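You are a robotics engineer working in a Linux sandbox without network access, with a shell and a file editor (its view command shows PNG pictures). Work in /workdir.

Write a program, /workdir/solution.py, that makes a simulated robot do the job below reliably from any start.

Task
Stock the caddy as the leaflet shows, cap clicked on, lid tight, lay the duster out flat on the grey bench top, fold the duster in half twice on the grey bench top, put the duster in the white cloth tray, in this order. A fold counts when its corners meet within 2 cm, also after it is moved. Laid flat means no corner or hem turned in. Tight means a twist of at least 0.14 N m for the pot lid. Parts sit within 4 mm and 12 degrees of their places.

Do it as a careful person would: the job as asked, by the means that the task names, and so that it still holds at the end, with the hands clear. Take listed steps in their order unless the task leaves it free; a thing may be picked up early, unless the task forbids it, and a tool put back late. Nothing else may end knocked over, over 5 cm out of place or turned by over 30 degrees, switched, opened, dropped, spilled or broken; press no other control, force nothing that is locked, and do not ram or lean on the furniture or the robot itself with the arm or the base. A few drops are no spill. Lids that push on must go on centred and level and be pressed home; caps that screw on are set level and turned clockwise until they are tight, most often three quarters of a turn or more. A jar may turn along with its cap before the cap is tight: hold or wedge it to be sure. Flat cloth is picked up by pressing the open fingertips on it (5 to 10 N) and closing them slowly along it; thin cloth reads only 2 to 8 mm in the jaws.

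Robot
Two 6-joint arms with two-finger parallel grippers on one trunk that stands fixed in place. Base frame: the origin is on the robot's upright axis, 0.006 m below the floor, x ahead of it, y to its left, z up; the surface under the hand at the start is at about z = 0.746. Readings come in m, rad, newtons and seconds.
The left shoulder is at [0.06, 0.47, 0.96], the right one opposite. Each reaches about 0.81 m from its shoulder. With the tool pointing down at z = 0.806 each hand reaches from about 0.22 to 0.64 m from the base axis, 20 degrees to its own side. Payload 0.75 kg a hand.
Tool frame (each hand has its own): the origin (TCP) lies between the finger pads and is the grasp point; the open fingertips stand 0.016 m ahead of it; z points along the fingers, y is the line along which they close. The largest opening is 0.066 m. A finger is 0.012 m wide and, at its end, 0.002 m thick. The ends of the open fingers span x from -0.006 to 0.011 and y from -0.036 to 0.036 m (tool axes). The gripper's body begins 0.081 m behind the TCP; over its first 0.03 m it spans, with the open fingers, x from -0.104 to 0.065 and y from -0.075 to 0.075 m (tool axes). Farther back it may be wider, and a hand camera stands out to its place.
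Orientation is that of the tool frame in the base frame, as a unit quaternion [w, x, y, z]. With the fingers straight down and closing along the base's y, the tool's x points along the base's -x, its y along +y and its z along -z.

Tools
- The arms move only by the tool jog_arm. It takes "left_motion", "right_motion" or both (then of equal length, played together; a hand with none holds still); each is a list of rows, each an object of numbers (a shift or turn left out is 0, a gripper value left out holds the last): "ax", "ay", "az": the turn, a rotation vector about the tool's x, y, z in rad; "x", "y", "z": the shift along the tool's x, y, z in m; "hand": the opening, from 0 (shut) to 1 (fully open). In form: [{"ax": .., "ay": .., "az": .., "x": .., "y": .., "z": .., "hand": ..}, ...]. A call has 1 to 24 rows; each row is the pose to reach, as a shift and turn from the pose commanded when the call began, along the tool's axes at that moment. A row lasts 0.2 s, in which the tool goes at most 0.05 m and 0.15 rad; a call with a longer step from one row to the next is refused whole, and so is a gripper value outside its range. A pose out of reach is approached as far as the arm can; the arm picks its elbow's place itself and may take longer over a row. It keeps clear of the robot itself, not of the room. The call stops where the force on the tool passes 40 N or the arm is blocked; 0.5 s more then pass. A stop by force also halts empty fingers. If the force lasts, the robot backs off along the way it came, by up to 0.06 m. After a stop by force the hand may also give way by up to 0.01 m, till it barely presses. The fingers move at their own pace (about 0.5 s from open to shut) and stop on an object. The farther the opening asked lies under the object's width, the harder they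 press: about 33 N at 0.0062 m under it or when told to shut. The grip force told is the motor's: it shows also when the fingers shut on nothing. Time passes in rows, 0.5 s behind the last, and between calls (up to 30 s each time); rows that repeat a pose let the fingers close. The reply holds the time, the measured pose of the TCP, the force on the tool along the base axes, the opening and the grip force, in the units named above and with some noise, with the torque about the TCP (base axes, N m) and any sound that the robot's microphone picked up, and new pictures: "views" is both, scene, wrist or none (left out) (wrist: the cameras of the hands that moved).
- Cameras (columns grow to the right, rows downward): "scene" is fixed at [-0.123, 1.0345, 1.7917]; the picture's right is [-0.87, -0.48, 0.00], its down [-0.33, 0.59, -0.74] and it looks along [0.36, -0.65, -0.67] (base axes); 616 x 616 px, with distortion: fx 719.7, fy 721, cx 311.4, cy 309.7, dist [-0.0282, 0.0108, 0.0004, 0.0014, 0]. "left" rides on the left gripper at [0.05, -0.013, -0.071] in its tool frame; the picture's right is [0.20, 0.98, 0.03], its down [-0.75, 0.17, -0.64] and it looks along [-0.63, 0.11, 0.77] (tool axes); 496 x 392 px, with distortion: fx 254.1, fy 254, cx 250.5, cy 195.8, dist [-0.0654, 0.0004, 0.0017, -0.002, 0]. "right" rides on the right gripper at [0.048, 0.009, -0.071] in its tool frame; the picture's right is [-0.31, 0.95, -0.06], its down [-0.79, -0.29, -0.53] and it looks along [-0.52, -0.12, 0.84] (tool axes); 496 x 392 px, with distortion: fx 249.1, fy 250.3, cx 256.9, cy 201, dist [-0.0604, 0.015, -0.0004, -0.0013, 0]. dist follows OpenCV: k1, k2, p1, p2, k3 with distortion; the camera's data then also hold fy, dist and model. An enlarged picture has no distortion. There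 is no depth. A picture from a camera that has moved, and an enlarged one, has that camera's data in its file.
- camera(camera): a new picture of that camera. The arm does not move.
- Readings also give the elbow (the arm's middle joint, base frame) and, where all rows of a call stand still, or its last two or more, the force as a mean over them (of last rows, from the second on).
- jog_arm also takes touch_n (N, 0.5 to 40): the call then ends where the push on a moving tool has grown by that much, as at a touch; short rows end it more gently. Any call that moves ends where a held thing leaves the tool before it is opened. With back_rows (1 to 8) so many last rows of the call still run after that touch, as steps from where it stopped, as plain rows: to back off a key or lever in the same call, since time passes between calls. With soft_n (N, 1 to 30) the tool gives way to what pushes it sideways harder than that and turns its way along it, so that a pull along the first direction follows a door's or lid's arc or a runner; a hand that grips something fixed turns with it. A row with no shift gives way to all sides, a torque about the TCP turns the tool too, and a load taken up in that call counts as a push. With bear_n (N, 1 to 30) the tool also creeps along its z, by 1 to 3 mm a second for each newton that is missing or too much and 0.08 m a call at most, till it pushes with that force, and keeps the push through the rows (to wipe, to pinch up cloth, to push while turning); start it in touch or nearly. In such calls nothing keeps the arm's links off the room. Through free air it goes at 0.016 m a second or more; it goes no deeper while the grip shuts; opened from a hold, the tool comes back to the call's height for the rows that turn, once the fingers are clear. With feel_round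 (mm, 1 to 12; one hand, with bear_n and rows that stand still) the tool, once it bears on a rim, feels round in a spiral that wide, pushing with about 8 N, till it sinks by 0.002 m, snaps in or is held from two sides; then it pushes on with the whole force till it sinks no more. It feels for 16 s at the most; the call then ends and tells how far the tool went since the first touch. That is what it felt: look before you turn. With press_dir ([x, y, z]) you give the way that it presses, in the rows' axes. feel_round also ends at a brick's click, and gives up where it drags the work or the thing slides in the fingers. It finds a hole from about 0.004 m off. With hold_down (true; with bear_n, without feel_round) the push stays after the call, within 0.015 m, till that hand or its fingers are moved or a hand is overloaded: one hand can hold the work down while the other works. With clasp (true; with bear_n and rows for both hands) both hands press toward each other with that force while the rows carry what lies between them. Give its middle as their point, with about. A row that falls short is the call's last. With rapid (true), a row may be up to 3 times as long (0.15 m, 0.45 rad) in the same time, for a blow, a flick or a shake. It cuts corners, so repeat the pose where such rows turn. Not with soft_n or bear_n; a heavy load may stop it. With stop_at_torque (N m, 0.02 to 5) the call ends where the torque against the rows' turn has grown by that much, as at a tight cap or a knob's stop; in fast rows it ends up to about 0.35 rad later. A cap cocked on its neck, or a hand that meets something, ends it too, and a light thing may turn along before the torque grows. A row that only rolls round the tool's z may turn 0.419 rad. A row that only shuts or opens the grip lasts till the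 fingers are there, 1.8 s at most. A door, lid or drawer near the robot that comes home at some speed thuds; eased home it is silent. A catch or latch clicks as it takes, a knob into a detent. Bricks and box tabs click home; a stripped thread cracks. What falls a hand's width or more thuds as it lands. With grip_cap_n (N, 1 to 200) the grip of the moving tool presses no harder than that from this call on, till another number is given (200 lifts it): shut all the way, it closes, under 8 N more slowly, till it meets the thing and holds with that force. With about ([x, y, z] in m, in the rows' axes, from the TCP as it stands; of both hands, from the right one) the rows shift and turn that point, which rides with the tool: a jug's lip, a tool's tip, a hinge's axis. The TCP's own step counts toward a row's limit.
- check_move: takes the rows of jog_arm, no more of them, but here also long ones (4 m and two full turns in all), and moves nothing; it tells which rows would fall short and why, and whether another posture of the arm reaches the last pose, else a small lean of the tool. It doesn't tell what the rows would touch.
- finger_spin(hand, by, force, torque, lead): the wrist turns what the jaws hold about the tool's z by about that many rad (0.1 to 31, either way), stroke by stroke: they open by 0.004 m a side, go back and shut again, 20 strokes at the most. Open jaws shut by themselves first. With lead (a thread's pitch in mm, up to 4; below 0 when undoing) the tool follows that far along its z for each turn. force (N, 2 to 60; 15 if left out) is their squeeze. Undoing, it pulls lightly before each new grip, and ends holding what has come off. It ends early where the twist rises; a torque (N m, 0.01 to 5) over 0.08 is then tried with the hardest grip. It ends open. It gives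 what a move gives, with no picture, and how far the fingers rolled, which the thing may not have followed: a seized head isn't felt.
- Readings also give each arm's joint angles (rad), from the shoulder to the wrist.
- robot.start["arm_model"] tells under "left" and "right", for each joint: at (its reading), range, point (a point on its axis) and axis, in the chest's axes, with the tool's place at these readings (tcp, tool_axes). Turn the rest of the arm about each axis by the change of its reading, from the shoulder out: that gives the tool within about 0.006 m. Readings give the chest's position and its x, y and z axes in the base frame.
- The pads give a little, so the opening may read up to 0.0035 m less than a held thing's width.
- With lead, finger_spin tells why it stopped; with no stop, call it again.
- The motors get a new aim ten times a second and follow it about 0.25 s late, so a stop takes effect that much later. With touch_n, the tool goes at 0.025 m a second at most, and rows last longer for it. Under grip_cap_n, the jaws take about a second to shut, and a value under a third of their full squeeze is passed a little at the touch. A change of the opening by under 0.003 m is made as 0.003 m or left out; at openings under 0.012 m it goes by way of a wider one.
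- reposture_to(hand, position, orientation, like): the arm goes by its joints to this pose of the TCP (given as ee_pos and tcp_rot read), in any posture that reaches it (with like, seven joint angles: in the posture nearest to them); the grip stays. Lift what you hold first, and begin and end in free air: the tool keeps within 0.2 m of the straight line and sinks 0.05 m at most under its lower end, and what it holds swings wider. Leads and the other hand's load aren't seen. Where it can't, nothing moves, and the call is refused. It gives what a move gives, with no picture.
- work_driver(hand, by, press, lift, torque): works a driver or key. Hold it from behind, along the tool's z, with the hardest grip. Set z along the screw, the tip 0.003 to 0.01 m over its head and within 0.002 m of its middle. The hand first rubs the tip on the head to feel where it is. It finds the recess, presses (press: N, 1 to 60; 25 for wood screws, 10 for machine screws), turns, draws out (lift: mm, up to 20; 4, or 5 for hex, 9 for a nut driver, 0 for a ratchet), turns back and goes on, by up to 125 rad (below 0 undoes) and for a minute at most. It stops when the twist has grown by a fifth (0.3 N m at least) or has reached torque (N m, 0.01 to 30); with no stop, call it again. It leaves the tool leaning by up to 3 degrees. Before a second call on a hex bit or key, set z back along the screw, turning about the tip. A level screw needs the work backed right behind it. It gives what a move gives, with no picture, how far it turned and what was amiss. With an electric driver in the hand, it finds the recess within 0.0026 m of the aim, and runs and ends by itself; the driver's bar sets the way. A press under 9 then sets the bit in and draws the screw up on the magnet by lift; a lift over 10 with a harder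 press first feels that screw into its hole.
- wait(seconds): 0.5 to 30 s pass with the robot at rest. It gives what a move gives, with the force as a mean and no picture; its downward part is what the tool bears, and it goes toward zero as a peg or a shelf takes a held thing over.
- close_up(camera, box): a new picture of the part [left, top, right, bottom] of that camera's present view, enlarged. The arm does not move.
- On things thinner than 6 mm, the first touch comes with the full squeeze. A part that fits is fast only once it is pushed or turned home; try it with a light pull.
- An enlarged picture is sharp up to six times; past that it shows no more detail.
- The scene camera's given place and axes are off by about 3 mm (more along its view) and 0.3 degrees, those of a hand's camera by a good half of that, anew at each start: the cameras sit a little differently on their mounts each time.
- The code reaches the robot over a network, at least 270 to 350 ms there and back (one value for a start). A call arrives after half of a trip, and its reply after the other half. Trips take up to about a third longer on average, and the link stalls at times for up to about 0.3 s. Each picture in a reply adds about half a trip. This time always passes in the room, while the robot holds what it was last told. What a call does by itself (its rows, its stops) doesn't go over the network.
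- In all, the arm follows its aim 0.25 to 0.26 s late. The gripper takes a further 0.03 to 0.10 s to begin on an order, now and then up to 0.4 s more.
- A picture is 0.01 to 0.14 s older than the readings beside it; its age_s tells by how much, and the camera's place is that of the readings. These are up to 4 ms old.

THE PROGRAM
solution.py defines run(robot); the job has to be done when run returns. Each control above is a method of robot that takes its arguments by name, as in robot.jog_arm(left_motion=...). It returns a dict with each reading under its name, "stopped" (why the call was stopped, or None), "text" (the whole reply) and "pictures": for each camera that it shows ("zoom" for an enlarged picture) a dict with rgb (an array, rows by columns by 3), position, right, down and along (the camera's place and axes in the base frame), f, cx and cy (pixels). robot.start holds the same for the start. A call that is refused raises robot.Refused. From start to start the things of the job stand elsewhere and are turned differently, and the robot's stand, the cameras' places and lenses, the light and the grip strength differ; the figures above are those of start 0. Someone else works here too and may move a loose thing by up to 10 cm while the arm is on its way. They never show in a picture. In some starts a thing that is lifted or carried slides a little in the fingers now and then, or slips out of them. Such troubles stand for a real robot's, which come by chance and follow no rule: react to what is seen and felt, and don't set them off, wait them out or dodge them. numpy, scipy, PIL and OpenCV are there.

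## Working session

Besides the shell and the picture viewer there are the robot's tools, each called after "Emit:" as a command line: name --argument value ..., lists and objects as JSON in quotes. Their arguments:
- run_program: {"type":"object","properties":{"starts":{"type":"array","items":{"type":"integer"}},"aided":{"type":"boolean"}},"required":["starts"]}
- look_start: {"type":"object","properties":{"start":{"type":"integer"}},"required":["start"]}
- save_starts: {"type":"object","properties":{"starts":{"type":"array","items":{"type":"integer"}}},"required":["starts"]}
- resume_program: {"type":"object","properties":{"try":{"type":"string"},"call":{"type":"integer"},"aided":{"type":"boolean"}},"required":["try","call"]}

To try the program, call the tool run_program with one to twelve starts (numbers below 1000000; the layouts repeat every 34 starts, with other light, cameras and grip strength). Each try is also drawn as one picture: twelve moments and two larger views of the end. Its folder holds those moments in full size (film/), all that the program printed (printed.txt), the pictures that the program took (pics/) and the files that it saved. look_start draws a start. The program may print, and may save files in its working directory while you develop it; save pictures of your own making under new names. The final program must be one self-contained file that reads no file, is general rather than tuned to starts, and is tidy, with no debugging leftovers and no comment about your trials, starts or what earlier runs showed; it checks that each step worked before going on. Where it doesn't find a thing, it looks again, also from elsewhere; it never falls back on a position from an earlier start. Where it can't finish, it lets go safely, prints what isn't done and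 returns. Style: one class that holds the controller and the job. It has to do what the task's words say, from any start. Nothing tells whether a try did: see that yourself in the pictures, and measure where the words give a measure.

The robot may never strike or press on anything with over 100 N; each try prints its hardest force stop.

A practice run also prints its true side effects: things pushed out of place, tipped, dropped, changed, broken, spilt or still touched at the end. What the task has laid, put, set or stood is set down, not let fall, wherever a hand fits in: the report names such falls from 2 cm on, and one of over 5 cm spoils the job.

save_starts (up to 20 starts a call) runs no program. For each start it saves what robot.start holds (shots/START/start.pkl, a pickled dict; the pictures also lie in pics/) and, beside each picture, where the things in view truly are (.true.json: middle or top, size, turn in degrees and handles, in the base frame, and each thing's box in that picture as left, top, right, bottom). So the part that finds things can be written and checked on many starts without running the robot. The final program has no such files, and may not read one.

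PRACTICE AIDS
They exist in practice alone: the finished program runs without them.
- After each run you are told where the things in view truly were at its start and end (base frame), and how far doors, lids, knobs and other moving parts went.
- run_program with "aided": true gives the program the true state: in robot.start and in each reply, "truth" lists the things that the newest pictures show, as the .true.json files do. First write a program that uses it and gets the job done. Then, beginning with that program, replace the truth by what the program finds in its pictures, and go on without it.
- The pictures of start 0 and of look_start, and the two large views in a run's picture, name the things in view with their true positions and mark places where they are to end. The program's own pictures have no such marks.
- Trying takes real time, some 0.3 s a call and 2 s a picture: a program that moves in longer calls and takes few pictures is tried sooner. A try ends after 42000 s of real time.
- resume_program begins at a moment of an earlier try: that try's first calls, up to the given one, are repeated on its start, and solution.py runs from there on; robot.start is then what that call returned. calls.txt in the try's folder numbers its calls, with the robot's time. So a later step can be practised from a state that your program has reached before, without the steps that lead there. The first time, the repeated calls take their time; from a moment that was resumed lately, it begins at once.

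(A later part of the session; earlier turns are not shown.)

View /workdir/tmp/a.png

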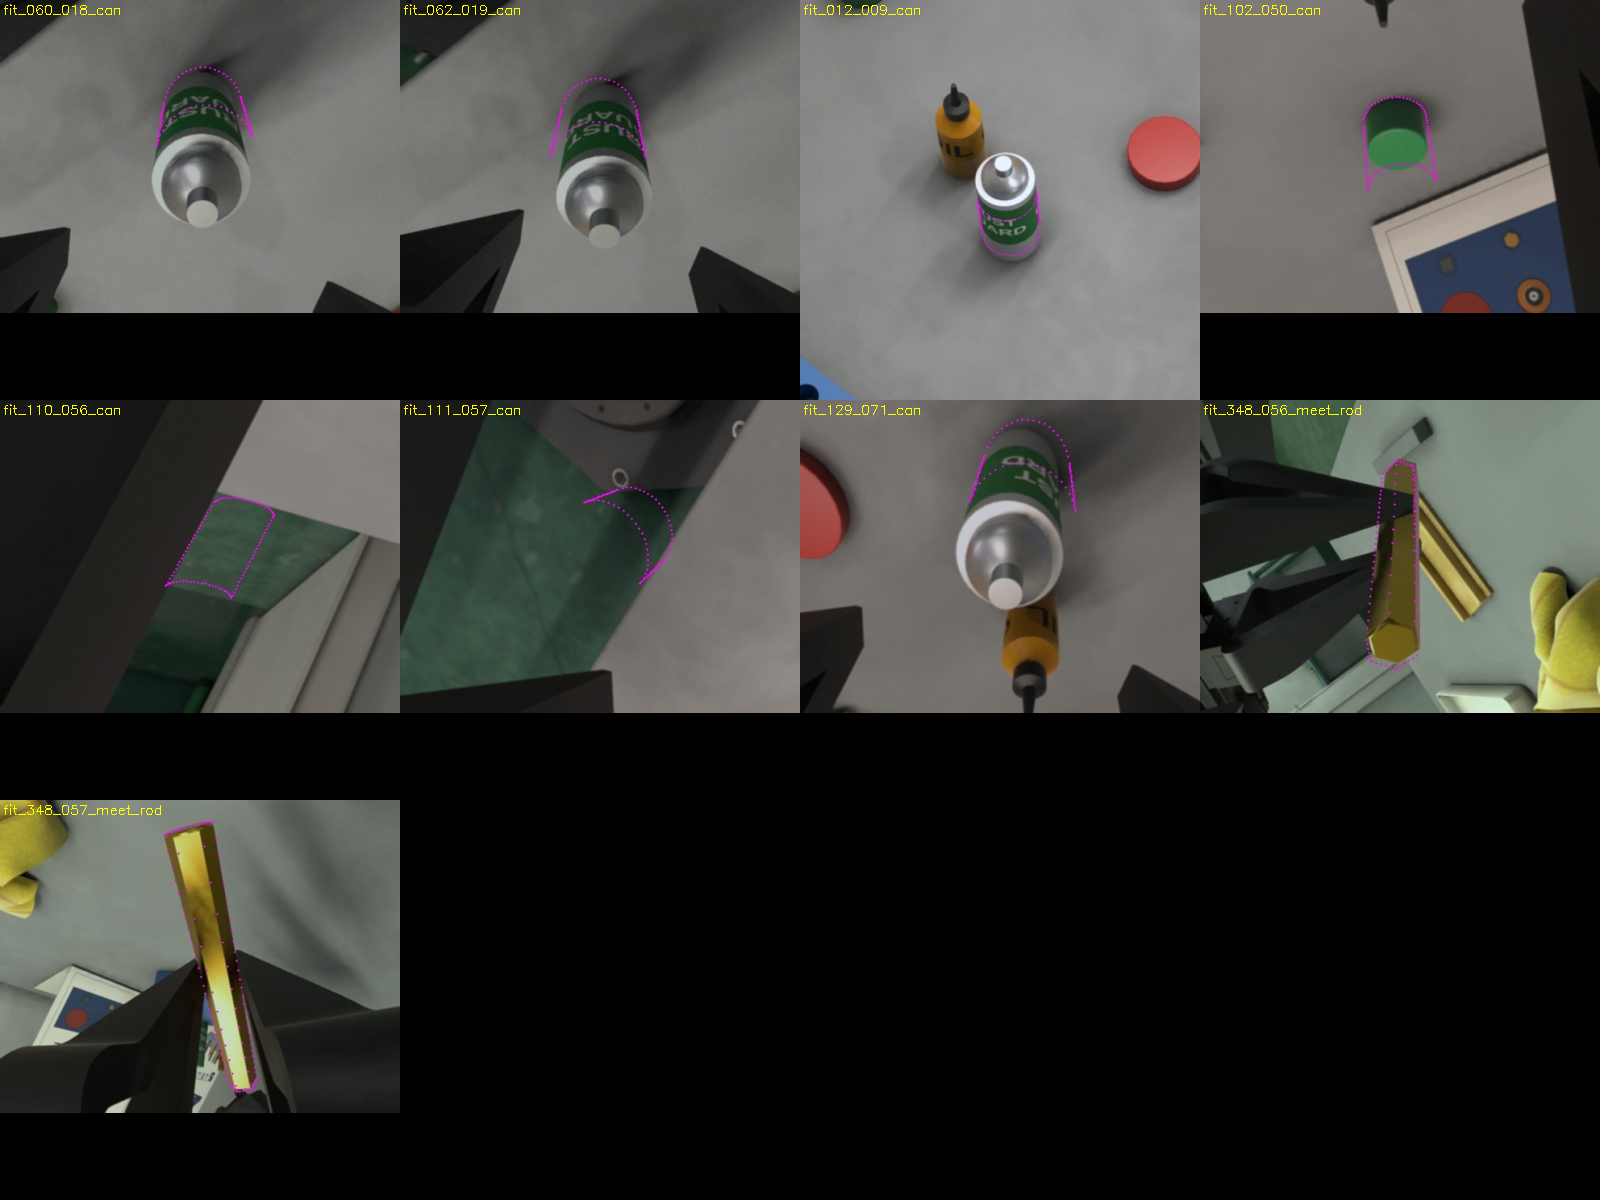

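```bash
cd /workdir && cat > tmp/g1.py <<'EOF'
import sys;sys.path.insert(0,'/workdir')
from dev.util import *
ims=[]
for run,ns in (('023_start2',(60,)),('023_start9',(12,109,129)),('023_start18',(57,))):
    V=views(run);j=state(run,'cal');t=j.true('can')
    F=pose(np.eye(3),flat(carry(inverse(j.to_true()),t['centre']))+j.level*UP)
    for n in ns:
        v=load(V[n]);im=bgr(v['image']);im=cv2.resize(im,None,fx=3,fy=3)
        for r,z in ((.0175,0),(.0175,.025),(.0175,.074),(.0175,.087),(.004,.101)):
            for p in project(v,carry(F,arc_outline(z*UP,r,0,2*np.pi,'any',.001)[0])): cv2.circle(im,tuple(int(a) for a in p*3+1.5),1,(255,0,255),-1)
        c=(project(v,carry(F,.06*UP))*3).astype(int);ims.append(cv2.getRectSubPix(im,(500,640),tuple(map(float,c))))
        if n in(60,129): g=cv2.resize(tint(v,'green'),None,fx=3,fy=3);ims.append(cv2.cvtColor(cv2.getRectSubPix((g*255).astype(np.uint8),(500,640),tuple(map(float,c))),cv2.COLOR_GRAY2BGR))
cv2.imwrite('tmp/a.png',cv2.resize(np.hstack(ims),None,fx=.55,fy=.55,interpolation=cv2.INTER_AREA))
EOF
python3 tmp/g1.py
```

```text
(no output)
```

View /workdir/tmp/a.png

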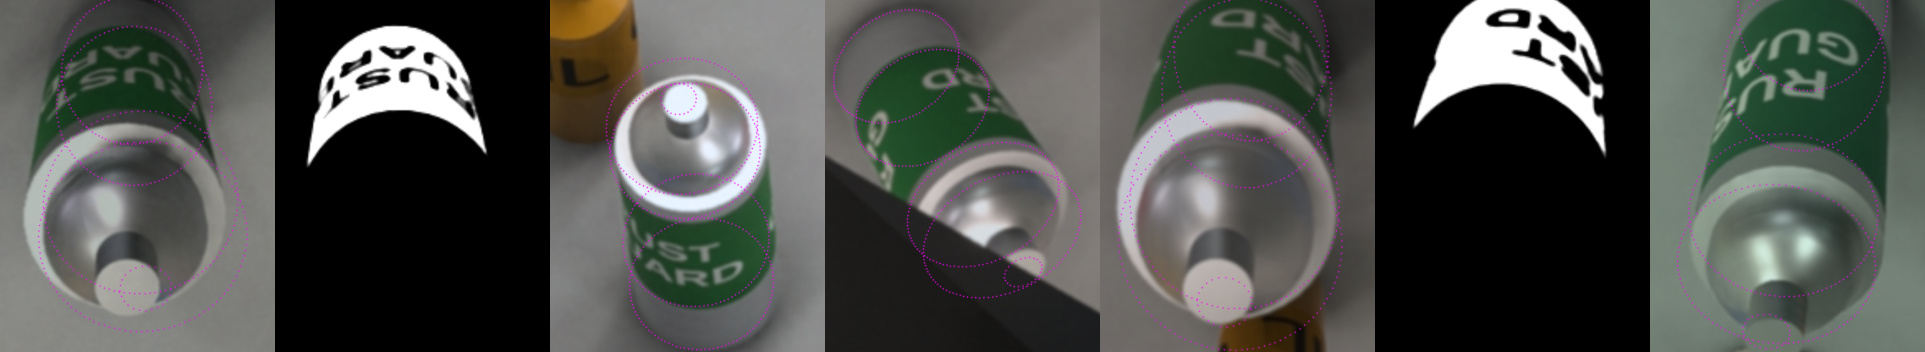

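```bash
cd /workdir && python3 - <<'EOF'
import sys;sys.path.insert(0,'/workdir')
from dev.util import *
log=pickle.load(open('runs/023_start18/log.pkl','rb'))
for l in log:
    if 345<=l['n']<=361 and l['control']=='jog_arm': print(l['n'],[(k,len(v)) for k,v in l['args'].items()],l['q']['left'],l['aim']['left'],l['reply']['left_wrist_force'])
print([l for l in log if l['n']==349][0]['reply']['text'][:300])
EOF
```

```text
345 [('left_motion', 14)] [ 0.27  0.73  1.1   0.76  1.46 -0.9 ] [ 0.25  0.94  0.55 -0.09  1.26 -0.01] [8.6, -2.9, -1.6]
346 [('left_motion', 13)] [ 0.36  0.7   1.5   1.32  1.41 -1.55] [ 0.25  0.94  0.55 -0.09  1.26 -0.01] [5.8, -1.8, -2.3]
349 [('left_motion', 7)] [ 0.41  0.6   1.62  1.35  1.22 -1.1 ] [ 0.38  0.67  1.49  1.31  1.38 -1.5 ] [5.2, -1.8, -2.5]
351 [('left_motion', 1)] [ 0.41  0.6   1.62  1.35  1.22 -1.09] [ 0.43  0.57  1.6   1.32  1.19 -1.02] [4.6, -2.2, -2.2]
352 [('right_motion', 5)] [ 0.41  0.6   1.62  1.35  1.22 -1.09] [ 0.43  0.57  1.6   1.32  1.19 -1.02] [4.3, -0.9, -2.7]
353 [('left_motion', 14)] [ 0.46 -0.13  1.65  0.01  1.55  0.01] [ 0.43  0.57  1.6   1.32  1.19 -1.02] [3.5, -2.1, 1.4]
354 [('right_motion', 3)] [ 0.46 -0.13  1.65  0.01  1.55  0.01] [ 0.52 -0.1   1.56 -0.03  1.62  0.07] [3.9, -1.8, 1.8]
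355 [('left_motion', 19)] [ 0.39  0.68  1.53  1.32  1.38 -1.49] [ 0.52 -0.1   1.56 -0.03  1.62  0.07] [6.4, -2.4, -2.8]
358 [('left_motion', 7)] [ 0.41  0.58  1.65  1.33  1.18 -1.02] [ 0.41  0.65  1.51  1.31  1.35 -1.44] [5.0, -1.8, -3.4]
359 [('left_motion', 5)] [ 0.48  0.61  1.67  1.39  1.09 -1.06] [ 0.44  0.55  1.62  1.29  1.15 -0.95] [1.4, -0.9, 1.3]
360 [('left_motion', 3)] [ 0.5   0.62  1.68  1.41  1.06 -1.07] [ 0.5   0.6   1.65  1.36  1.06 -0.99] [1.2, 0.5, 1.8]
361 [('left_motion', 1)] [ 0.5   0.62  1.69  1.42  1.05 -1.08] [ 0.52  0.61  1.66  1.37  1.02 -1.01] [2.6, -1.3, 0.8]
time: 643.0
left_ee_pos: [0.4335, 0.1081, 0.9183]
left_tcp_rot: [0.074, 0.307, 0.768, -0.557]
left_wrist_force: [5.2, -1.8, -2.5]
left_moment: [-0.14, 0.08, -0.08]
left_grip_width: 0.04
left_grasp_force: 0.0
left_joint angles: [0.408, 0.6, 0.0, 1.623, 1.354, 1.223, -1.096]
left_elbow: [0.2609, 0.383
```

```bash
cd /workdir && cat > tmp/drift.py <<'EOF'
import sys;sys.path.insert(0,'/workdir')
from dev.util import *
for run in sys.argv[1:]:
  log=pickle.load(open(f'runs/{run}/log.pkl','rb'))
  for h in HANDS:
    last=np.zeros(6);out=[]
    for a,b in zip(log,log[1:]):
        if h+'_motion' in a['args'] and not np.allclose(a['aim'][h],b['aim'][h]):
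            d=six_of(inverse(forward(h,b['aim'][h]))@forward(h,a['q'][h]));e=(a['q'][h]-b['aim'][h])*1000
            if np.abs(e-last).max()>28: print(run,h,a['n'],e.round(),[l[:150] for l in a['reply']['text'].split('\n') if not l.startswith(('time','left_','right_','chest'))]);last=e
EOF
python3 tmp/drift.py 023_start18 | head -40
```

```text
023_start18 left 64 [ 1.  0. 32. -7. -8.  5.] ["left joints allow a turn about the tool's z of: [2.967, -2.967]"]
023_start18 left 74 [ 1. 31. 35. -2. -8.  1.] ["left joints allow a turn about the tool's z of: [2.967, -2.967]"]
023_start18 left 76 [-0. 26.  3. 11. 11. -8.] ["left joints allow a turn about the tool's z of: [4.014, -2.094]"]
023_start18 left 84 [ -0.  -2.  38.  -3. -12.  -1.] ["left joints allow a turn about the tool's z of: [3.665, -2.269]"]
023_start18 left 94 [-1. 29. 36.  5. -8.  1.] ["left joints allow a turn about the tool's z of: [3.665, -2.443]"]
023_start18 left 96 [ 3. -1.  1.  7. 10. -7.] ["left joints allow a turn about the tool's z of: [4.363, -1.745]"]
023_start18 left 103 [-3. 28. 20. -0. -7.  0.] ["left joints allow a turn about the tool's z of: [4.363, -1.745]"]
023_start18 left 104 [-2. -1. 37.  0. -9.  7.] ["left joints allow a turn about the tool's z of: [3.491, -2.443]"]
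023_start18 left 110 [-4. -0.  9.  1. 10.  1.] ["left joints allow a turn about the tool's z of: [3.491, -2.443]"]
023_start18 left 115 [ 1. 34. 30. -1. -7.  2.] ["left joints allow a turn about the tool's z of: [3.491, -2.443]"]
023_start18 left 117 [-0. -1. 17. -4. -4.  1.] ["left joints allow a turn about the tool's z of: [2.967, -3.142]"]
023_start18 left 124 [-0. 41. 17. -4.  1.  7.] ["left joints allow a turn about the tool's z of: [2.967, -3.142]"]
023_start18 left 125 [ 0.  0. 22. -0. -0.  2.] ["left joints allow a turn about the tool's z of: [2.967, -2.967]"]
023_start18 left 136 [-3. 40. 23.  0. -2. -3.] ["left joints allow a turn about the tool's z of: [2.967, -2.967]"]
023_start18 left 139 [-1.  4. -3.  1.  2. -4.] ["left joints allow a turn about the tool's z of: [5.411, -0.524]"]
023_start18 left 148 [  1. -11.  31.  -6.  -5.   5.] ["left joints allow a turn about the tool's z of: [2.967, -2.967]"]
023_start18 left 157 [ -2.  33.  32. -10.  -5.   6.] ["left joints allow a turn about the tool's z of: [2.967, -2.967]"]
023_start18 left 159 [-1. -0. 29.  2. -2. -1.] ["left joints allow a turn about the tool's z of: [4.014, -2.094]"]
023_start18 left 175 [-3. 29. 18. -2.  2.  1.] ["left joints allow a turn about the tool's z of: [2.443, -3.665]"]
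023_start18 left 177 [-1. -2. 34.  6. -9. -4.] ["left joints allow a turn about the tool's z of: [4.014, -1.92]"]
023_start18 left 182 [  4. -31.   4. -19. -21.  -4.] ["left joints allow a turn about the tool's z of: [4.014, -1.92]"]
023_start18 left 184 [-1. 27. 15.  0.  9. -5.] ["left joints allow a turn about the tool's z of: [2.443, -3.665]"]
023_start18 left 186 [ -3.  -9.  47.   4. -17.   3.] ["left joints allow a turn about the tool's z of: [4.014, -1.92]"]
023_start18 left 191 [ -3. -22.  -3. -12. -12.   4.] ["left joints allow a turn about the tool's z of: [4.014, -1.92]"]
023_start18 left 193 [-4. 33.  7.  5.  8. -4.] ["left joints allow a turn about the tool's z of: [2.269, -3.665]"]
023_start18 left 195 [ -2.  -3.  36.   4. -11.  -1.] ["left joints allow a turn about the tool's z of: [4.014, -1.92]"]
023_start18 left 200 [  4. -33.   0. -23. -19.   2.] ["left joints allow a turn about the tool's z of: [4.014, -1.92]"]
023_start18 left 202 [-3.  2. 14. -3.  6.  1.] ["left joints allow a turn about the tool's z of: [2.269, -3.665]"]
023_start18 left 209 [ -2. -33.   4. -16. -21.   9.] ["left joints allow a turn about the tool's z of: [4.014, -1.92]"]
023_start18 left 211 [-2. 26. 18. -0.  3. -3.] ["left joints allow a turn about the tool's z of: [2.269, -3.665]"]
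023_start18 left 213 [ -2.  -6.  40.   7. -12.  -3.] ["left joints allow a turn about the tool's z of: [4.014, -1.92]"]
023_start18 left 218 [  4. -28.  -3. -20. -17.  11.] ["left joints allow a turn about the tool's z of: [4.014, -1.92]"]
023_start18 left 220 [-1.  4. 32.  2.  5. -7.] ["left joints allow a turn about the tool's z of: [2.443, -3.665]"]
023_start18 left 236 [ -2. -32.  16. -16. -18.   4.] ["left joints allow a turn about the tool's z of: [4.014, -1.92]"]
023_start18 left 238 [-1.  5. 18. -4. 11.  3.] ["left joints allow a turn about the tool's z of: [2.269, -3.665]"]
023_start18 left 254 [ -11. -156.  334.    7. -174.  110.] ["left joints allow a turn about the tool's z of: [3.84, -2.094]"]
023_start18 left 255 [-14.  17.  37.  43. -62.   7.] ["left joints allow a turn about the tool's z of: [2.967, -3.142]"]
023_start18 left 256 [-11.  -7.  57.  80. -54. -75.] ["left joints allow a turn about the tool's z of: [2.618, -3.316]"]
023_start18 left 258 [-12. -29.  84.  13. -72.  24.] ["left joints allow a turn about the tool's z of: [4.014, -1.92]"]
023_start18 left 263 [ -7.  10.  34.  16. -53. -30.] ["left joints allow a turn about the tool's z of: [4.189, -1.92]"]Exception ignored on flushing sys.stdout:
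BrokenPipeError: [Errno 32] Broken pipe
```

```bash
cd /workdir && cat > dev/ed.py <<'EOF'
def sub(f,a,b,n=1):
    f='/workdir/src/'+f if '/' not in f else f
    s=open(f).read();assert a in s,(f,a);open(f,'w').write(s.replace(a,b,n))
def put(f,name,text):
    """replace the function or method `name` by text"""
    import re
    f='/workdir/src/'+f if '/' not in f else f
    s=open(f).read();m=re.search(r'^( *)(@staticmethod\n *)?def '+name+r'\(',s,re.M);assert m,(f,name)
    e=re.compile(r'\n+(?= {0,%d}\S)'%len(m[1])).search(s,m.end())
    open(f,'w').write(s[:m.start()]+text.strip('\n')+(s[e.start():] if e else '\n'))
EOF
python3 - <<'EOF'
from dev.ed import *
sub('10_head.py','''BANDS = {"can": [(0.0176, 0.025, 0.074, "green", False, False)],''','''BANDS = {"can": [(0.0176, 0.025, 0.074, "green", False, False), (0.005, 0.101, 0.101, "any", False, True)],''')
sub('10_head.py','FRICTION_LAG =','JOINT_SPARE = np.array([0.5, 0.075, 0.15, 0.18, 0.15, 0.18])\nFRICTION_LAG =')
put('10_head.py','grip_of','''
def grip_of(along, lean, ahead=0.0):
    """The pose in the tool's frame of a thing that is held so far from its foot, at this lean."""
    rotation = about_y(lean) @ np.diag([-1.0, 1.0, -1.0])
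    return pose(rotation, PADS + ahead * UP - along * rotation[:, 2])
''')
sub('30_control.py','''        count = max(len(path) for path in aims.values())
''','''        aims = {hand: np.clip(path, JOINT_LOW - JOINT_SPARE, JOINT_HIGH + JOINT_SPARE) for hand, path in aims.items()}
        count = max(len(path) for path in aims.values())
''')
put('30_control.py','follow','''
    def follow(self, paths, widths=None, touching=False):
        """Move one or both arms along joint paths; in free air, learn how far they sag."""
        if any(q[1] > JOINT_HIGH[1] + 0.1 or q[2] < JOINT_LOW[2] - 0.2 for path in paths.values() for q in path):
            raise RuntimeError("a way leads out of reach")
        reply = self.play({hand: self.lead(hand, path) for hand, path in paths.items()}, widths)
        if reply["stopped"]:
            raise RuntimeError(reply["stopped"])
        if reply["whole"] and not touching:
            for hand in paths:
                sag = self.q[hand] - self.aim[hand] + self.going[hand] * FRICTION_LAG
                self.sag[hand] = sag - 0.5 * np.clip(sag - self.sag[hand], -0.005, 0.005)
                if (np.abs(sag - GRAVITY_LAG) > 0.025 + GRAVITY_LAG).any():
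                    self.note('RESYNC', hand, sag * 1000)  #D
                    self.aim[hand], self.sag[hand] = self.aim[hand] + sag - GRAVITY_LAG, GRAVITY_LAG
''')
# finding
sub('50_find.py','''            probe = self.extent(name, np.eye(4))[0, 2] * (0.5 if name in ("can", "oil") else 1.0) * UP
''','''            probe = self.extent(name, np.eye(4))[0, 2] * (0.32 if name in ("can", "oil") else 1.0) * UP
''')
sub('50_find.py','''        centres = centres[sample(colour, project(view, centres + probe)) > 0.15]
''','''        front = RADIUS[name] * unit(flat(view["eye"] - centres)) if name in ("can", "oil") else 0.0
        centres = centres[sample(colour, project(view, centres + probe + front)) > 0.15]
''')
sub('50_find.py','''(self.bench_margin(centres) > -0.02)]''','''(self.bench_margin(centres) > 0)]''')
put('50_find.py','search','''
    def shows_other(self, name, view, frame):
        """Whether a thing at this pose would show where another of a like colour is known to be."""
        line = self.extent(name, frame).mean(0) - view["eye"]
        points = view["eye"] + np.outer((self.level + np.linspace(0, 0.08, 17) - view["eye"][2]) / line[2], line)
        return any(distance_to(other, self.place[other], points).min() < 0.003
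                   for group in LOOK_ALIKES if name in group for other in group if other != name and other in self.place)

    def search(self, name, camera, view):
        """Look for a thing all over a view, and note its place if it is there."""
        if name == "duster":
            return self.search_duster(view)
        guesses = [(score * (0.55 if self.shows_other(name, view, guess) else 1.0), guess)
                   for score, guess in self.guesses(name, view, self.work_area(0.004 if name in BANDS else 0.008))]
        best = (0.0, None)
        for score, guess in sorted(guesses, key=lambda entry: -entry[0])[:3]:
            if score > (0.4 if name in BANDS else 0.25) and best[0] < 0.72:
                best = max(best, self.confirm(name, camera, guess), key=lambda entry: entry[0])
                self.note('   first', score)  #D
        if best[0] > {"pot": 0.7, "can": 0.55}.get(name, 0.6 if name in BANDS else 0.3):
            self.place[name] = best[1]
''')
sub('10_head.py','''

# ---------------------------------------------------------------- geometry''','''LOOK_ALIKES = (("can", "cap"), ("oil", "pot", "duster", "rest", "rod"), ("lid", "brush"))


# ---------------------------------------------------------------- geometry''')
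put('50_find.py','outlooks','''
    def outlooks(self, near):
        """Ever new views of the bench, as (camera, view), beginning near a place."""
        area = self.work_area(0.05)
        area = area[(self.bench_margin(area) > 0) & (area[:, 0] < 0.72)]
        nearness = 0.12 + np.exp(-(length(area - near) / 0.25) ** 2)
        self.park(np.repeat(area, np.round(8 * nearness).astype(int), 0))
        yield "scene", self.look("scene")
        spot = near
        for count in itertools.count():
            hand = self.nearer_hand(spot)
            if not self.held[hand] and self.hover(hand, spot, 0.34, 0.6 * (count % 3 - 1)):
                yield hand, self.look(hand)
            nearness *= 1 - 0.9 * np.exp(-(length(area - spot) / 0.17) ** 2)
            spot = area[(np.exp(-(length(area[:, None] - area) / 0.12) ** 2) @ nearness).argmax()]
            if count > 30:
                return
''')
sub('50_find.py','for camera, view, _ in itertools','for camera, view in itertools')
sub('50_find.py','limit=14','limit=9')
sub('90_job.py','''        self.survey(("leaflet", "duster", "tray", "rest", *BANDS), self.bench[:3, 3], 3)''','''        self.survey(STANDING, self.bench[:3, 3], 1)''')
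sub('90_job.py','''in ("leaflet", "duster", "tray", "rest", *BANDS) if''','''in STANDING if''')
sub('10_head.py','LEANS =','STANDING = ("leaflet", "duster", "tray", "rest", "lid", "cap", "can", "oil", "pot")\nLEANS =')
# holds
put('60_stock.py','ease','''
    def ease(self, hand, tool, width, skip, load=None, rises=(0.02, 0.045, 0.075)):
        """How good a pose is that is reached from above: the more, the better; None if it won't do."""
        q = self.posture(hand, tool)
        if joint_room(q) < -0.07 or carry(tool, hand_points(width))[:, 2].min() < self.level - 0.003:
            return None
        way = [q] + [self.posture(hand, shifted(tool, rise * UP)) for rise in rises]
        room = min(map(joint_room, way))
        gap = min(self.clearance(hand, p, width, (*skip, "bench", "duster"), load) for p in way)
        if gap < 0.0005 or room < -0.07 or np.abs(way[-1] - q).max() > 0.8:
            return None
        return min(gap, 0.015) * 50 + min(room, 0.2) + 15 * min(room, 0.0) - 0.08 * (abs(q[3]) + abs(q[5]))
''')
put('60_stock.py','best_hold','''
    def best_hold(self, hand, load):
        """The best way to take a thing with a given grip: (ease, tool pose, opening) or None."""
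        name, grip = load
        count = BARS[name][0] * 2 if name in BARS else 32
        outward = bearing(self.place[name][:3, :3].T @ (self.place[name][:3, 3] - SHOULDER[hand])) * (name not in BARS)
        tools = [self.place[name] @ pose(about_z(outward + roll), 0) @ inverse(grip)
                 for roll in np.arange(count) * 2 * np.pi / count]
        for play, pushed in ((0.016, ()), (0.01, ()), (0.007, tuple(BARS))):
            width = 2 * RADIUS[name] + play
            options = [(ease - abs(tool[2, 1]) + 40 * play, tool, width) for tool in tools if abs(tool[2, 1]) < 0.3
                       for ease in [self.ease(hand, tool, width, (name, "rest", *pushed))] if ease is not None]
            if options:
                return max(options, key=lambda option: option[0])
        return None
''')
put('60_stock.py','best_carry','''
    def best_carry(self, hand, name, goal, skip, grips):
        """The grip that best suits both a thing's place and its goal, or None."""
        options = []
        for rank, grip in enumerate(grips):
            hold = self.best_hold(hand, (name, grip))
            placing = hold and (goal is None and (0.0,) or self.best_placing(hand, (name, grip), goal, skip))
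            if placing:
                options.append((hold[0] + placing[0] - 0.12 * rank, grip))
        return max(options, key=lambda option: option[0])[1] if options else None
''')
put('60_stock.py','pick','''
    def pick(self, hand, name, grip):
        tool = self.best_hold(hand, (name, grip))[1]
        rise = self.extent(name)[:, 2].max() - carry(tool, TIPS)[2] + 0.025
        self.travel(hand, self.posture(hand, shifted(tool, (rise + 0.01) * UP)), OPENING)
        self.sight(hand, name)
        hold = self.best_hold(hand, (name, grip))
        if not hold:
            raise RuntimeError(f"the {name} can't be taken this way")
        _, tool, width = hold
        if np.abs(self.posture(hand, tool) - self.q[hand]).max() > 0.8:
            self.travel(hand, self.posture(hand, shifted(tool, rise * UP)))
        self.slide(hand, shifted(tool, (rise - 0.012) * UP), width=width)
        if name not in BARS and self.sight(hand, name) > 0.004:
            raise RuntimeError(f"the {name} has moved")
        self.approach(hand, tool, (0.007,))
        self.slide(hand, tool, touching=True)
        self.note('pick', name, (self.tool(hand) - tool)[:3, 3] * 1000, 'lean', np.arccos(-tool[2, 2]), 'play', width - 2 * RADIUS[name], 'room', joint_room(self.q[hand]))  #D
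        self.lost[name] = self.extent(name).mean(0)
        del self.place[name]
        self.close_on(hand, name, tool @ grip)
        self.slide(hand, shifted(tool, 0.045 * UP))
''')
put('60_stock.py','fetch','''
    def fetch(self, name):
        """Take a part into a hand, or else move it to where the stocking hand can take it."""
        hand, skip = self.stocker, ("caddy", SEATS[name][0])
        if name in BARS:
            grips = [grip_of(LOW_GRIP_AT[name], lean, 0.001) for lean in (1.57, 1.35, 1.8, -1.57)]
            grip = self.best_carry(OTHER[hand], name, None, skip, grips)
            if grip is not None:
                return self.pick(OTHER[hand], name, grip)
        else:
            grips = [grip_of(GRIP_AT[name], lean) for lean in LEANS]
            grip = self.best_carry(hand, name, self.seat(name), skip, grips[:-1])
            if grip is not None:
                return self.pick(hand, name, grip)
            grips += [grip_of(min(GRIP_AT[name] + 0.007, HEIGHT[name] - 0.002), lean, ahead)
                      for ahead in (0.003, 0.007, 0.011) for lean in (0.85, 0.92, 1.0)]
            for mover in (hand, OTHER[hand]):
                grips_here = [grip for grip in grips if self.best_hold(mover, (name, grip))]
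                for spot in self.free_spots(name, self.place[name][:3, 3], mover)[:60:6]:
                    grip = self.best_carry(mover, name, pose(np.eye(3), spot), (), grips_here)
                    if grip is not None:
                        self.pick(mover, name, grip)
                        return self.set_down(mover, pose(np.eye(3), spot))
        raise RuntimeError(f"the {name} is out of reach")
''')
put('60_stock.py','free_spots','''
    def free_spots(self, name, near, mover):
        """Places with room for a thing, in reach of this hand and of the stocking hand, the best first."""
        spots = self.work_area(0.02)
        room = np.min([distance_to(other, frame, spots + 0.008 * UP)
                       for other, frame in self.place.items() if other != name], 0)
        reach = np.array([length(flat(spots - SHOULDER[hand])) for hand in (mover, self.stocker)])
        cost = 0.5 * length(flat(spots - near)) - 4 * np.minimum(room, 0.08) + np.abs(reach - 0.5).sum(0)
        good = (room > 0.04) & (reach.min(0) > 0.35) & (reach.max(0) < 0.68) & (self.bench_margin(spots) > 0.05)
        return spots[good][np.argsort(cost[good])]
''')
sub('60_stock.py','''        for _ in range(14):
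            if self.twist(hand, here(stroke), 2.0, tilt) > 0.22:
                firm += 1
            else:
                tilt = -np.sign(tilt) * min(abs(tilt) + 0.025, 0.32)
            if firm == 2:
''','''        for _ in range(14):
            if min(map(joint_room, self.wedged(hand, here(stroke), tilt))) < -0.05:
                tilt = -tilt
            felt = self.twist(hand, here(stroke), 2.0, tilt)
            firm += int(felt > 0.21) + int(felt > 0.34)
            if felt <= 0.21:
                tilt = -np.sign(tilt) * min(abs(tilt) + 0.02, 0.32)
            if firm >= 2:
''')
sub('60_stock.py','self.stocker, 0.0, 0.2, 0','self.stocker, 0.0, -0.19, 0')
sub('60_stock.py','''    def twist(self''','''    def wedged(self, hand, tools, tilts):
        """Postures that tilt the pot, held by its lid, in its hole."""
        pivot = self.seat("pot", 0.018)[:3, 3]
        return [self.posture(hand, shifted(hinge(turn(unit(flat(tool[:3, 0])) * tilt), pivot) @ tool, 0.0176 * abs(tilt) * UP))
                for tool, tilt in zip(tools, np.broadcast_to(tilts, len(tools)))]

    def twist(self''')
sub('60_stock.py','''        pivot = self.seat("pot", 0.018)[:3, 3]

        def aims(tools, parts):
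            path = [self.posture(hand, shifted(hinge(turn(unit(flat(tool[:3, 0])) * tilt * part), pivot) @ tool,
                                               0.0176 * abs(tilt * part) * UP)) for tool, part in zip(tools, parts)]
''','''        def aims(tools, parts):
            path = self.wedged(hand, tools, tilt * np.array(parts))
''')
sub('60_stock.py','stop_at_torque=0.32)','stop_at_torque=0.24)')
sub('60_stock.py','felt = 0.32 if','felt = 0.24 if')
sub('90_job.py','for _ in range(4):\n            if name in self.seated','for _ in range(6):\n            if name in self.seated')
EOF
python3 build.py tmp/y1.py && cat > tmp/p1.py <<'EOF'
import sys;sys.path.insert(0,'/workdir')
from dev.util import *
import time
def plan(run,mark,n):
    j=state(run,mark);t0=time.time()
    j.pick=lambda h,n,g:print('pick',h,n,'lean',np.arctan2(-g[0,2],-g[2,2]),[(x[0],x[2],joint_room(j.posture(h,x[1])),carry(inverse(g),PADS)*1000) for x in [j.best_hold(h,(n,g))]])
    j.set_down=lambda h,g:print('down',g[:3,3])
    if n in BARS:
        t=j.true(n);R=about_z(np.radians(t['yaw']+90))@about_y(np.pi/2)
    j.fetch(n);print(time.time()-t0)
plan('023_start9','pot','cap')
EOF
python3 tmp/p1.py
```

```text
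pick right cap lean 1.0 [(np.float64(0.2935737891311668), 0.051000000000000004, np.float64(-0.06790328251496636), array([-9.26,  0.  , 26.94]))]
down [ 0.32 -0.02  0.74]
0.20460724830627441
```

Emit:
run_program --starts '[2,9,12,15,21,29]' --aided true

```text
start 2: the program ran to its end; ended at 697 s after 361 calls; force stops 0; side effects: none; picture: runs/024_start2/film.png
truly, at the start (base frame, m): care caddy middle [0.539, 0.125, 0.749], turned 73.0 degrees; spray can middle [0.279, 0.244, 0.785], turned -31.0 degrees; grease pot middle [0.565, 0.261, 0.76], turned -95.0 degrees; oil bottle middle [0.491, 0.307, 0.785], turned -130.0 degrees; wire brush middle [0.338, -0.409, 0.748], turned -113.0 degrees; brass rod middle [0.312, -0.421, 0.752], turned -119.0 degrees; polishing stone middle [0.272, -0.429, 0.748], turned 64.0 degrees; can cap middle [0.334, 0.07, 0.748], turned -27.0 degrees; pot lid middle [0.303, -0.064, 0.741], turned -66.0 degrees; duster middle [0.46, -0.123, 0.753], its own corners [[0.376, -0.062, 0.735], [0.371, -0.173, 0.737], [0.54, -0.132, 0.735], [0.522, -0.009, 0.741]], 27% lying open; grey bench top top [0.556, -0.123, 0.734], turned -91.0 degrees; white cloth tray top [0.553, -0.367, 0.738], turned -108.0 degrees; cloth tray middle [0.553, -0.367, 0.747], turned -108.0 degrees; tool rest middle [0.3, -0.386, 0.74], turned -116.0 degrees
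truly, at the end (base frame, m): care caddy middle [0.534, 0.128, 0.749], turned 73.0 degrees; spray can middle [0.498, 0.072, 0.792], turned -27.0 degrees; grease pot middle [0.534, 0.189, 0.767], turned 104.0 degrees; oil bottle middle [0.515, 0.128, 0.792], turned 152.0 degrees; wire brush middle [0.544, 0.057, 0.797], turned -85.0 degrees; brass rod middle [0.563, 0.113, 0.796], turned 50.0 degrees; polishing stone middle [0.267, -0.432, 0.748], turned 64.0 degrees; can cap middle [0.498, 0.072, 0.835], turned -14.0 degrees; pot lid middle [0.534, 0.189, 0.791], turned 65.0 degrees; duster middle [0.46, -0.123, 0.753], its own corners [[0.376, -0.062, 0.735], [0.371, -0.173, 0.737], [0.54, -0.132, 0.735], [0.522, -0.009, 0.741]], 27% lying open; grey bench top top [0.556, -0.123, 0.734], turned -91.0 degrees; white cloth tray top [0.553, -0.367, 0.738], turned -108.0 degrees; tool rest middle [0.295, -0.387, 0.74], turned -116.0 degrees; leaflet middle [0.77, 0.189, 0.867], turned -95.0 degrees; cloth tray middle [0.553, -0.367, 0.747], turned -108.0 degrees
Traceback (most recent call last):
  File "solution.py", line 1829, in run
    try: experiment(job)
         ~~~~~~~~~~^^^^^
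  File "solution.py", line 1836, in experiment
    j.achieve(j.stock,n,tries=4);j.mark(n)
    ~~~~~~~~~^^^^^^^^^^^^^^^^^^^
  File "solution.py", line 1728, in achieve
    raise RuntimeError(trouble)
RuntimeError: the stone is out of reach

start 9: the program ran to its end; ended at 269 s after 158 calls; force stops 0; side effects: none; picture: runs/024_start9/film.png
truly, at the start (base frame, m): care caddy middle [0.521, 0.258, 0.761], turned -4.0 degrees; spray can middle [0.484, 0.066, 0.797], turned -88.0 degrees; grease pot middle [0.336, 0.164, 0.772], turned 148.0 degrees; oil bottle middle [0.539, 0.04, 0.796], turned -92.0 degrees; wire brush middle [0.405, -0.427, 0.761], turned 24.0 degrees; brass rod middle [0.363, -0.414, 0.764], turned 25.0 degrees; polishing stone middle [0.322, -0.398, 0.759], turned 24.0 degrees; can cap middle [0.669, -0.025, 0.76], turned -101.0 degrees; pot lid middle [0.436, -0.032, 0.753], turned -84.0 degrees; duster middle [0.523, -0.225, 0.764], its own corners [[0.453, -0.154, 0.747], [0.449, -0.283, 0.748], [0.601, -0.238, 0.747], [0.62, -0.137, 0.761]], 28% lying open; grey bench top top [0.616, -0.187, 0.746], turned -89.0 degrees; white cloth tray top [0.609, -0.498, 0.75], turned -108.0 degrees; tool rest middle [0.382, -0.383, 0.752], turned -156.0 degrees; cloth tray middle [0.609, -0.498, 0.759], turned -108.0 degrees
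truly, at the end (base frame, m): care caddy middle [0.521, 0.258, 0.761], turned -4.0 degrees; spray can middle [0.458, 0.281, 0.804], turned -70.0 degrees; grease pot middle [0.58, 0.273, 0.779], turned -179.0 degrees; oil bottle middle [0.518, 0.276, 0.803], turned 161.0 degrees; wire brush middle [0.405, -0.427, 0.761], turned 24.0 degrees; brass rod middle [0.363, -0.414, 0.764], turned 25.0 degrees; polishing stone middle [0.322, -0.398, 0.759], turned 24.0 degrees; can cap middle [0.705, 0.002, 0.76], turned 148.0 degrees; pot lid middle [0.436, -0.032, 0.753], turned -84.0 degrees; duster middle [0.523, -0.225, 0.764], its own corners [[0.453, -0.154, 0.747], [0.449, -0.283, 0.748], [0.601, -0.238, 0.747], [0.62, -0.137, 0.761]], 28% lying open; grey bench top top [0.616, -0.187, 0.746], turned -89.0 degrees; white cloth tray top [0.609, -0.498, 0.75], turned -108.0 degrees; cloth tray middle [0.609, -0.498, 0.759], turned -108.0 degrees; tool rest middle [0.382, -0.383, 0.752], turned -156.0 degrees
Traceback (most recent call last):
  File "solution.py", line 1829, in run
    try: experiment(job)
         ~~~~~~~~~~^^^^^
  File "solution.py", line 1836, in experiment
    j.achieve(j.stock,n,tries=4);j.mark(n)
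    ~~~~~~~~~^^^^^^^^^^^^^^^^^^^
  File "solution.py", line 1728, in achieve
    raise RuntimeError(trouble)
RuntimeError: the cap is out of reach

start 12: the program ran to its end; ended at 797 s after 423 calls; force stops 1, the hardest at 50 N; side effects: none; picture: runs/024_start12/film.png
truly, at the start (base frame, m): care caddy middle [0.499, 0.303, 0.755], turned 55.0 degrees; spray can middle [0.323, 0.358, 0.791], turned 67.0 degrees; grease pot middle [0.311, 0.212, 0.766], turned -149.0 degrees; oil bottle middle [0.294, 0.286, 0.79], turned 75.0 degrees; wire brush middle [0.341, -0.337, 0.759], turned -56.0 degrees; brass rod middle [0.371, -0.328, 0.758], turned 121.0 degrees; polishing stone middle [0.278, -0.336, 0.755], turned 32.0 degrees; can cap middle [0.337, 0.155, 0.754], turned -18.0 degrees; pot lid middle [0.283, -0.064, 0.747], turned 3.0 degrees; duster middle [0.477, -0.029, 0.759], its own corners [[0.377, 0.009, 0.746], [0.415, -0.102, 0.741], [0.537, 0.01, 0.741], [0.463, 0.074, 0.741]], 27% lying open; grey bench top top [0.583, -0.016, 0.74], turned -89.0 degrees; white cloth tray top [0.547, -0.368, 0.744], turned -109.0 degrees; tool rest middle [0.35, -0.306, 0.746], turned -58.0 degrees
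truly, at the end (base frame, m): care caddy middle [0.499, 0.303, 0.755], turned 54.0 degrees; spray can middle [0.446, 0.262, 0.798], turned 55.0 degrees; grease pot middle [0.517, 0.361, 0.773], turned 124.0 degrees; oil bottle middle [0.481, 0.309, 0.797], turned 155.0 degrees; wire brush middle [0.486, 0.235, 0.803], turned -37.0 degrees; brass rod middle [0.522, 0.282, 0.802], turned -60.0 degrees; polishing stone middle [0.263, -0.331, 0.746], turned -8.0 degrees; can cap middle [0.446, 0.262, 0.841], turned -5.0 degrees; pot lid middle [0.517, 0.361, 0.797], turned -150.0 degrees; duster middle [0.477, -0.029, 0.759], its own corners [[0.377, 0.009, 0.746], [0.415, -0.102, 0.741], [0.537, 0.01, 0.741], [0.463, 0.074, 0.741]], 27% lying open; grey bench top top [0.583, -0.016, 0.74], turned -89.0 degrees; white cloth tray top [0.547, -0.368, 0.744], turned -109.0 degrees; tool rest middle [0.359, -0.305, 0.746], turned -57.0 degrees; cloth tray middle [0.547, -0.368, 0.753], turned -109.0 degrees; leaflet middle [0.772, 0.17, 0.873], turned -96.0 degrees
Traceback (most recent call last):
  File "solution.py", line 1829, in run
    try: experiment(job)
         ~~~~~~~~~~^^^^^
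  File "solution.py", line 1836, in experiment
    j.achieve(j.stock,n,tries=4);j.mark(n)
    ~~~~~~~~~^^^^^^^^^^^^^^^^^^^
  File "solution.py", line 1728, in achieve
    raise RuntimeError(trouble)
RuntimeError: the jaws missed the stone

start 15: the program ran to its end; ended at 633 s after 331 calls; force stops 0; side effects: none; picture: runs/024_start15/film.png
truly, at the start (base frame, m): care caddy middle [0.642, 0.257, 0.763], turned -103.0 degrees; spray can middle [0.347, -0.102, 0.798], turned -150.0 degrees; grease pot middle [0.572, 0.125, 0.774], turned -113.0 degrees; oil bottle middle [0.55, 0.414, 0.798], turned 157.0 degrees; wire brush middle [0.317, -0.426, 0.767], turned 135.0 degrees; brass rod middle [0.422, -0.409, 0.766], turned 136.0 degrees; polishing stone middle [0.372, -0.419, 0.766], turned 161.0 degrees; can cap middle [0.41, 0.219, 0.761], turned 9.0 degrees; pot lid middle [0.45, 0.11, 0.754], turned -49.0 degrees; duster middle [0.561, -0.129, 0.764], its own corners [[0.488, -0.042, 0.749], [0.457, -0.16, 0.749], [0.616, -0.148, 0.749], [0.622, -0.029, 0.749]], 30% lying open; grey bench top top [0.622, -0.092, 0.748], turned -91.0 degrees; white cloth tray top [0.633, -0.419, 0.752], turned -135.0 degrees; tool rest middle [0.382, -0.415, 0.754], turned -61.0 degrees; cloth tray middle [0.633, -0.419, 0.76], turned -135.0 degrees
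truly, at the end (base frame, m): care caddy middle [0.647, 0.257, 0.763], turned -107.0 degrees; spray can middle [0.683, 0.313, 0.805], turned -95.0 degrees; grease pot middle [0.647, 0.195, 0.781], turned 94.0 degrees; oil bottle middle [0.664, 0.257, 0.805], turned -27.0 degrees; brass rod middle [0.449, -0.369, 0.757], turned 121.0 degrees; polishing stone middle [0.385, -0.425, 0.766], turned -107.0 degrees; pot lid middle [0.647, 0.195, 0.804], turned 58.0 degrees; duster middle [0.561, -0.129, 0.764], its own corners [[0.488, -0.042, 0.749], [0.457, -0.16, 0.749], [0.616, -0.148, 0.749], [0.622, -0.029, 0.749]], 30% lying open; grey bench top top [0.622, -0.092, 0.748], turned -91.0 degrees; white cloth tray top [0.633, -0.419, 0.752], turned -135.0 degrees; tool rest middle [0.396, -0.422, 0.754], turned -58.0 degrees; cloth tray middle [0.633, -0.419, 0.76], turned -135.0 degrees; leaflet middle [0.836, 0.228, 0.88], turned -92.0 degrees
Traceback (most recent call last):
  File "solution.py", line 1829, in run
    try: experiment(job)
         ~~~~~~~~~~^^^^^
  File "solution.py", line 1836, in experiment
    j.achieve(j.stock,n,tries=4);j.mark(n)
    ~~~~~~~~~^^^^^^^^^^^^^^^^^^^
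  File "solution.py", line 1728, in achieve
    raise RuntimeError(trouble)
RuntimeError: stopped in row 3 (right hand): the held thing left the tool; the commanded pose is now the measured one

start 21: the program ran to its end; ended at 671 s after 355 calls; force stops 2, the hardest at 65 N; side effects: none; picture: runs/024_start21/film.png
truly, at the start (base frame, m): care caddy middle [0.56, 0.385, 0.761], turned -98.0 degrees; spray can middle [0.382, 0.346, 0.796], turned 91.0 degrees; grease pot middle [0.314, 0.355, 0.772], turned -69.0 degrees; oil bottle middle [0.236, 0.391, 0.796], turned 23.0 degrees; wire brush middle [0.392, -0.29, 0.765], turned 83.0 degrees; brass rod middle [0.349, -0.305, 0.764], turned 93.0 degrees; polishing stone middle [0.313, -0.332, 0.752], turned 56.0 degrees; can cap middle [0.609, 0.088, 0.759], turned 149.0 degrees; pot lid middle [0.353, 0.182, 0.752], turned -23.0 degrees; duster middle [0.488, -0.105, 0.764], its own corners [[0.413, -0.051, 0.746], [0.409, -0.159, 0.746], [0.565, -0.084, 0.747], [0.543, 0.011, 0.752]], 27% lying open; grey bench top top [0.576, -0.066, 0.746], turned -85.0 degrees; white cloth tray top [0.587, -0.381, 0.75], turned -64.0 degrees; tool rest middle [0.381, -0.273, 0.752], turned -64.0 degrees
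truly, at the end (base frame, m): care caddy middle [0.564, 0.385, 0.761], turned -103.0 degrees; spray can middle [0.597, 0.443, 0.803], turned 96.0 degrees; grease pot middle [0.569, 0.325, 0.779], turned 81.0 degrees; oil bottle middle [0.584, 0.385, 0.803], turned -12.0 degrees; wire brush middle [0.549, 0.455, 0.808], turned 33.0 degrees; brass rod middle [0.536, 0.396, 0.808], turned 137.0 degrees; polishing stone middle [0.522, 0.334, 0.803], turned -13.0 degrees; can cap middle [0.597, 0.443, 0.847], turned 173.0 degrees; pot lid middle [0.569, 0.325, 0.802], turned 53.0 degrees; duster middle [0.488, -0.105, 0.764], its own corners [[0.413, -0.051, 0.746], [0.409, -0.159, 0.746], [0.565, -0.084, 0.747], [0.543, 0.011, 0.752]], 27% lying open; grey bench top top [0.576, -0.066, 0.746], turned -85.0 degrees; white cloth tray top [0.587, -0.381, 0.75], turned -64.0 degrees; tool rest middle [0.387, -0.268, 0.752], turned -63.0 degrees; cloth tray middle [0.587, -0.381, 0.758], turned -64.0 degrees; leaflet middle [0.759, 0.224, 0.878], turned -84.0 degrees

start 29: the program ran to its end; ended at 619 s after 323 calls; force stops 0; side effects: none; picture: runs/024_start29/film.png
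truly, at the start (base frame, m): care caddy middle [0.498, 0.467, 0.763], turned 77.0 degrees; spray can middle [0.603, 0.234, 0.799], turned -100.0 degrees; grease pot middle [0.609, 0.103, 0.774], turned 149.0 degrees; oil bottle middle [0.405, 0.232, 0.798], turned 77.0 degrees; wire brush middle [0.363, -0.196, 0.767], turned -90.0 degrees; brass rod middle [0.328, -0.183, 0.766], turned 78.0 degrees; polishing stone middle [0.276, -0.184, 0.766], turned 68.0 degrees; can cap middle [0.352, 0.136, 0.762], turned -156.0 degrees; pot lid middle [0.427, 0.336, 0.755], turned -8.0 degrees; duster middle [0.491, -0.014, 0.767], its own corners [[0.423, 0.068, 0.749], [0.394, -0.053, 0.749], [0.562, -0.031, 0.749], [0.582, 0.079, 0.754]], 27% lying open; grey bench top top [0.567, 0.013, 0.748], turned -93.0 degrees; tool rest middle [0.337, -0.164, 0.754], turned -94.0 degrees; cloth tray middle [0.55, -0.369, 0.761], turned -124.0 degrees
truly, at the end (base frame, m): care caddy middle [0.499, 0.467, 0.763], turned 77.0 degrees; spray can middle [0.467, 0.41, 0.806], turned -91.0 degrees; grease pot middle [0.495, 0.528, 0.781], turned -29.0 degrees; oil bottle middle [0.481, 0.465, 0.805], turned 178.0 degrees; wire brush middle [0.514, 0.398, 0.811], turned 39.0 degrees; brass rod middle [0.529, 0.455, 0.81], turned 26.0 degrees; polishing stone middle [0.543, 0.517, 0.805], turned -13.0 degrees; can cap middle [0.467, 0.41, 0.849], turned -120.0 degrees; pot lid middle [0.495, 0.528, 0.805], turned 34.0 degrees; duster middle [0.491, -0.014, 0.767], its own corners [[0.423, 0.068, 0.749], [0.394, -0.053, 0.749], [0.562, -0.031, 0.749], [0.582, 0.079, 0.754]], 27% lying open; grey bench top top [0.567, 0.013, 0.748], turned -93.0 degrees; white cloth tray top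 [0.55, -0.369, 0.752], turned -124.0 degrees; cloth tray middle [0.55, -0.369, 0.761], turned -124.0 degrees; tool rest middle [0.33, -0.161, 0.754], turned -93.0 degrees; leaflet middle [0.794, 0.349, 0.881], turned -87.0 degrees
```

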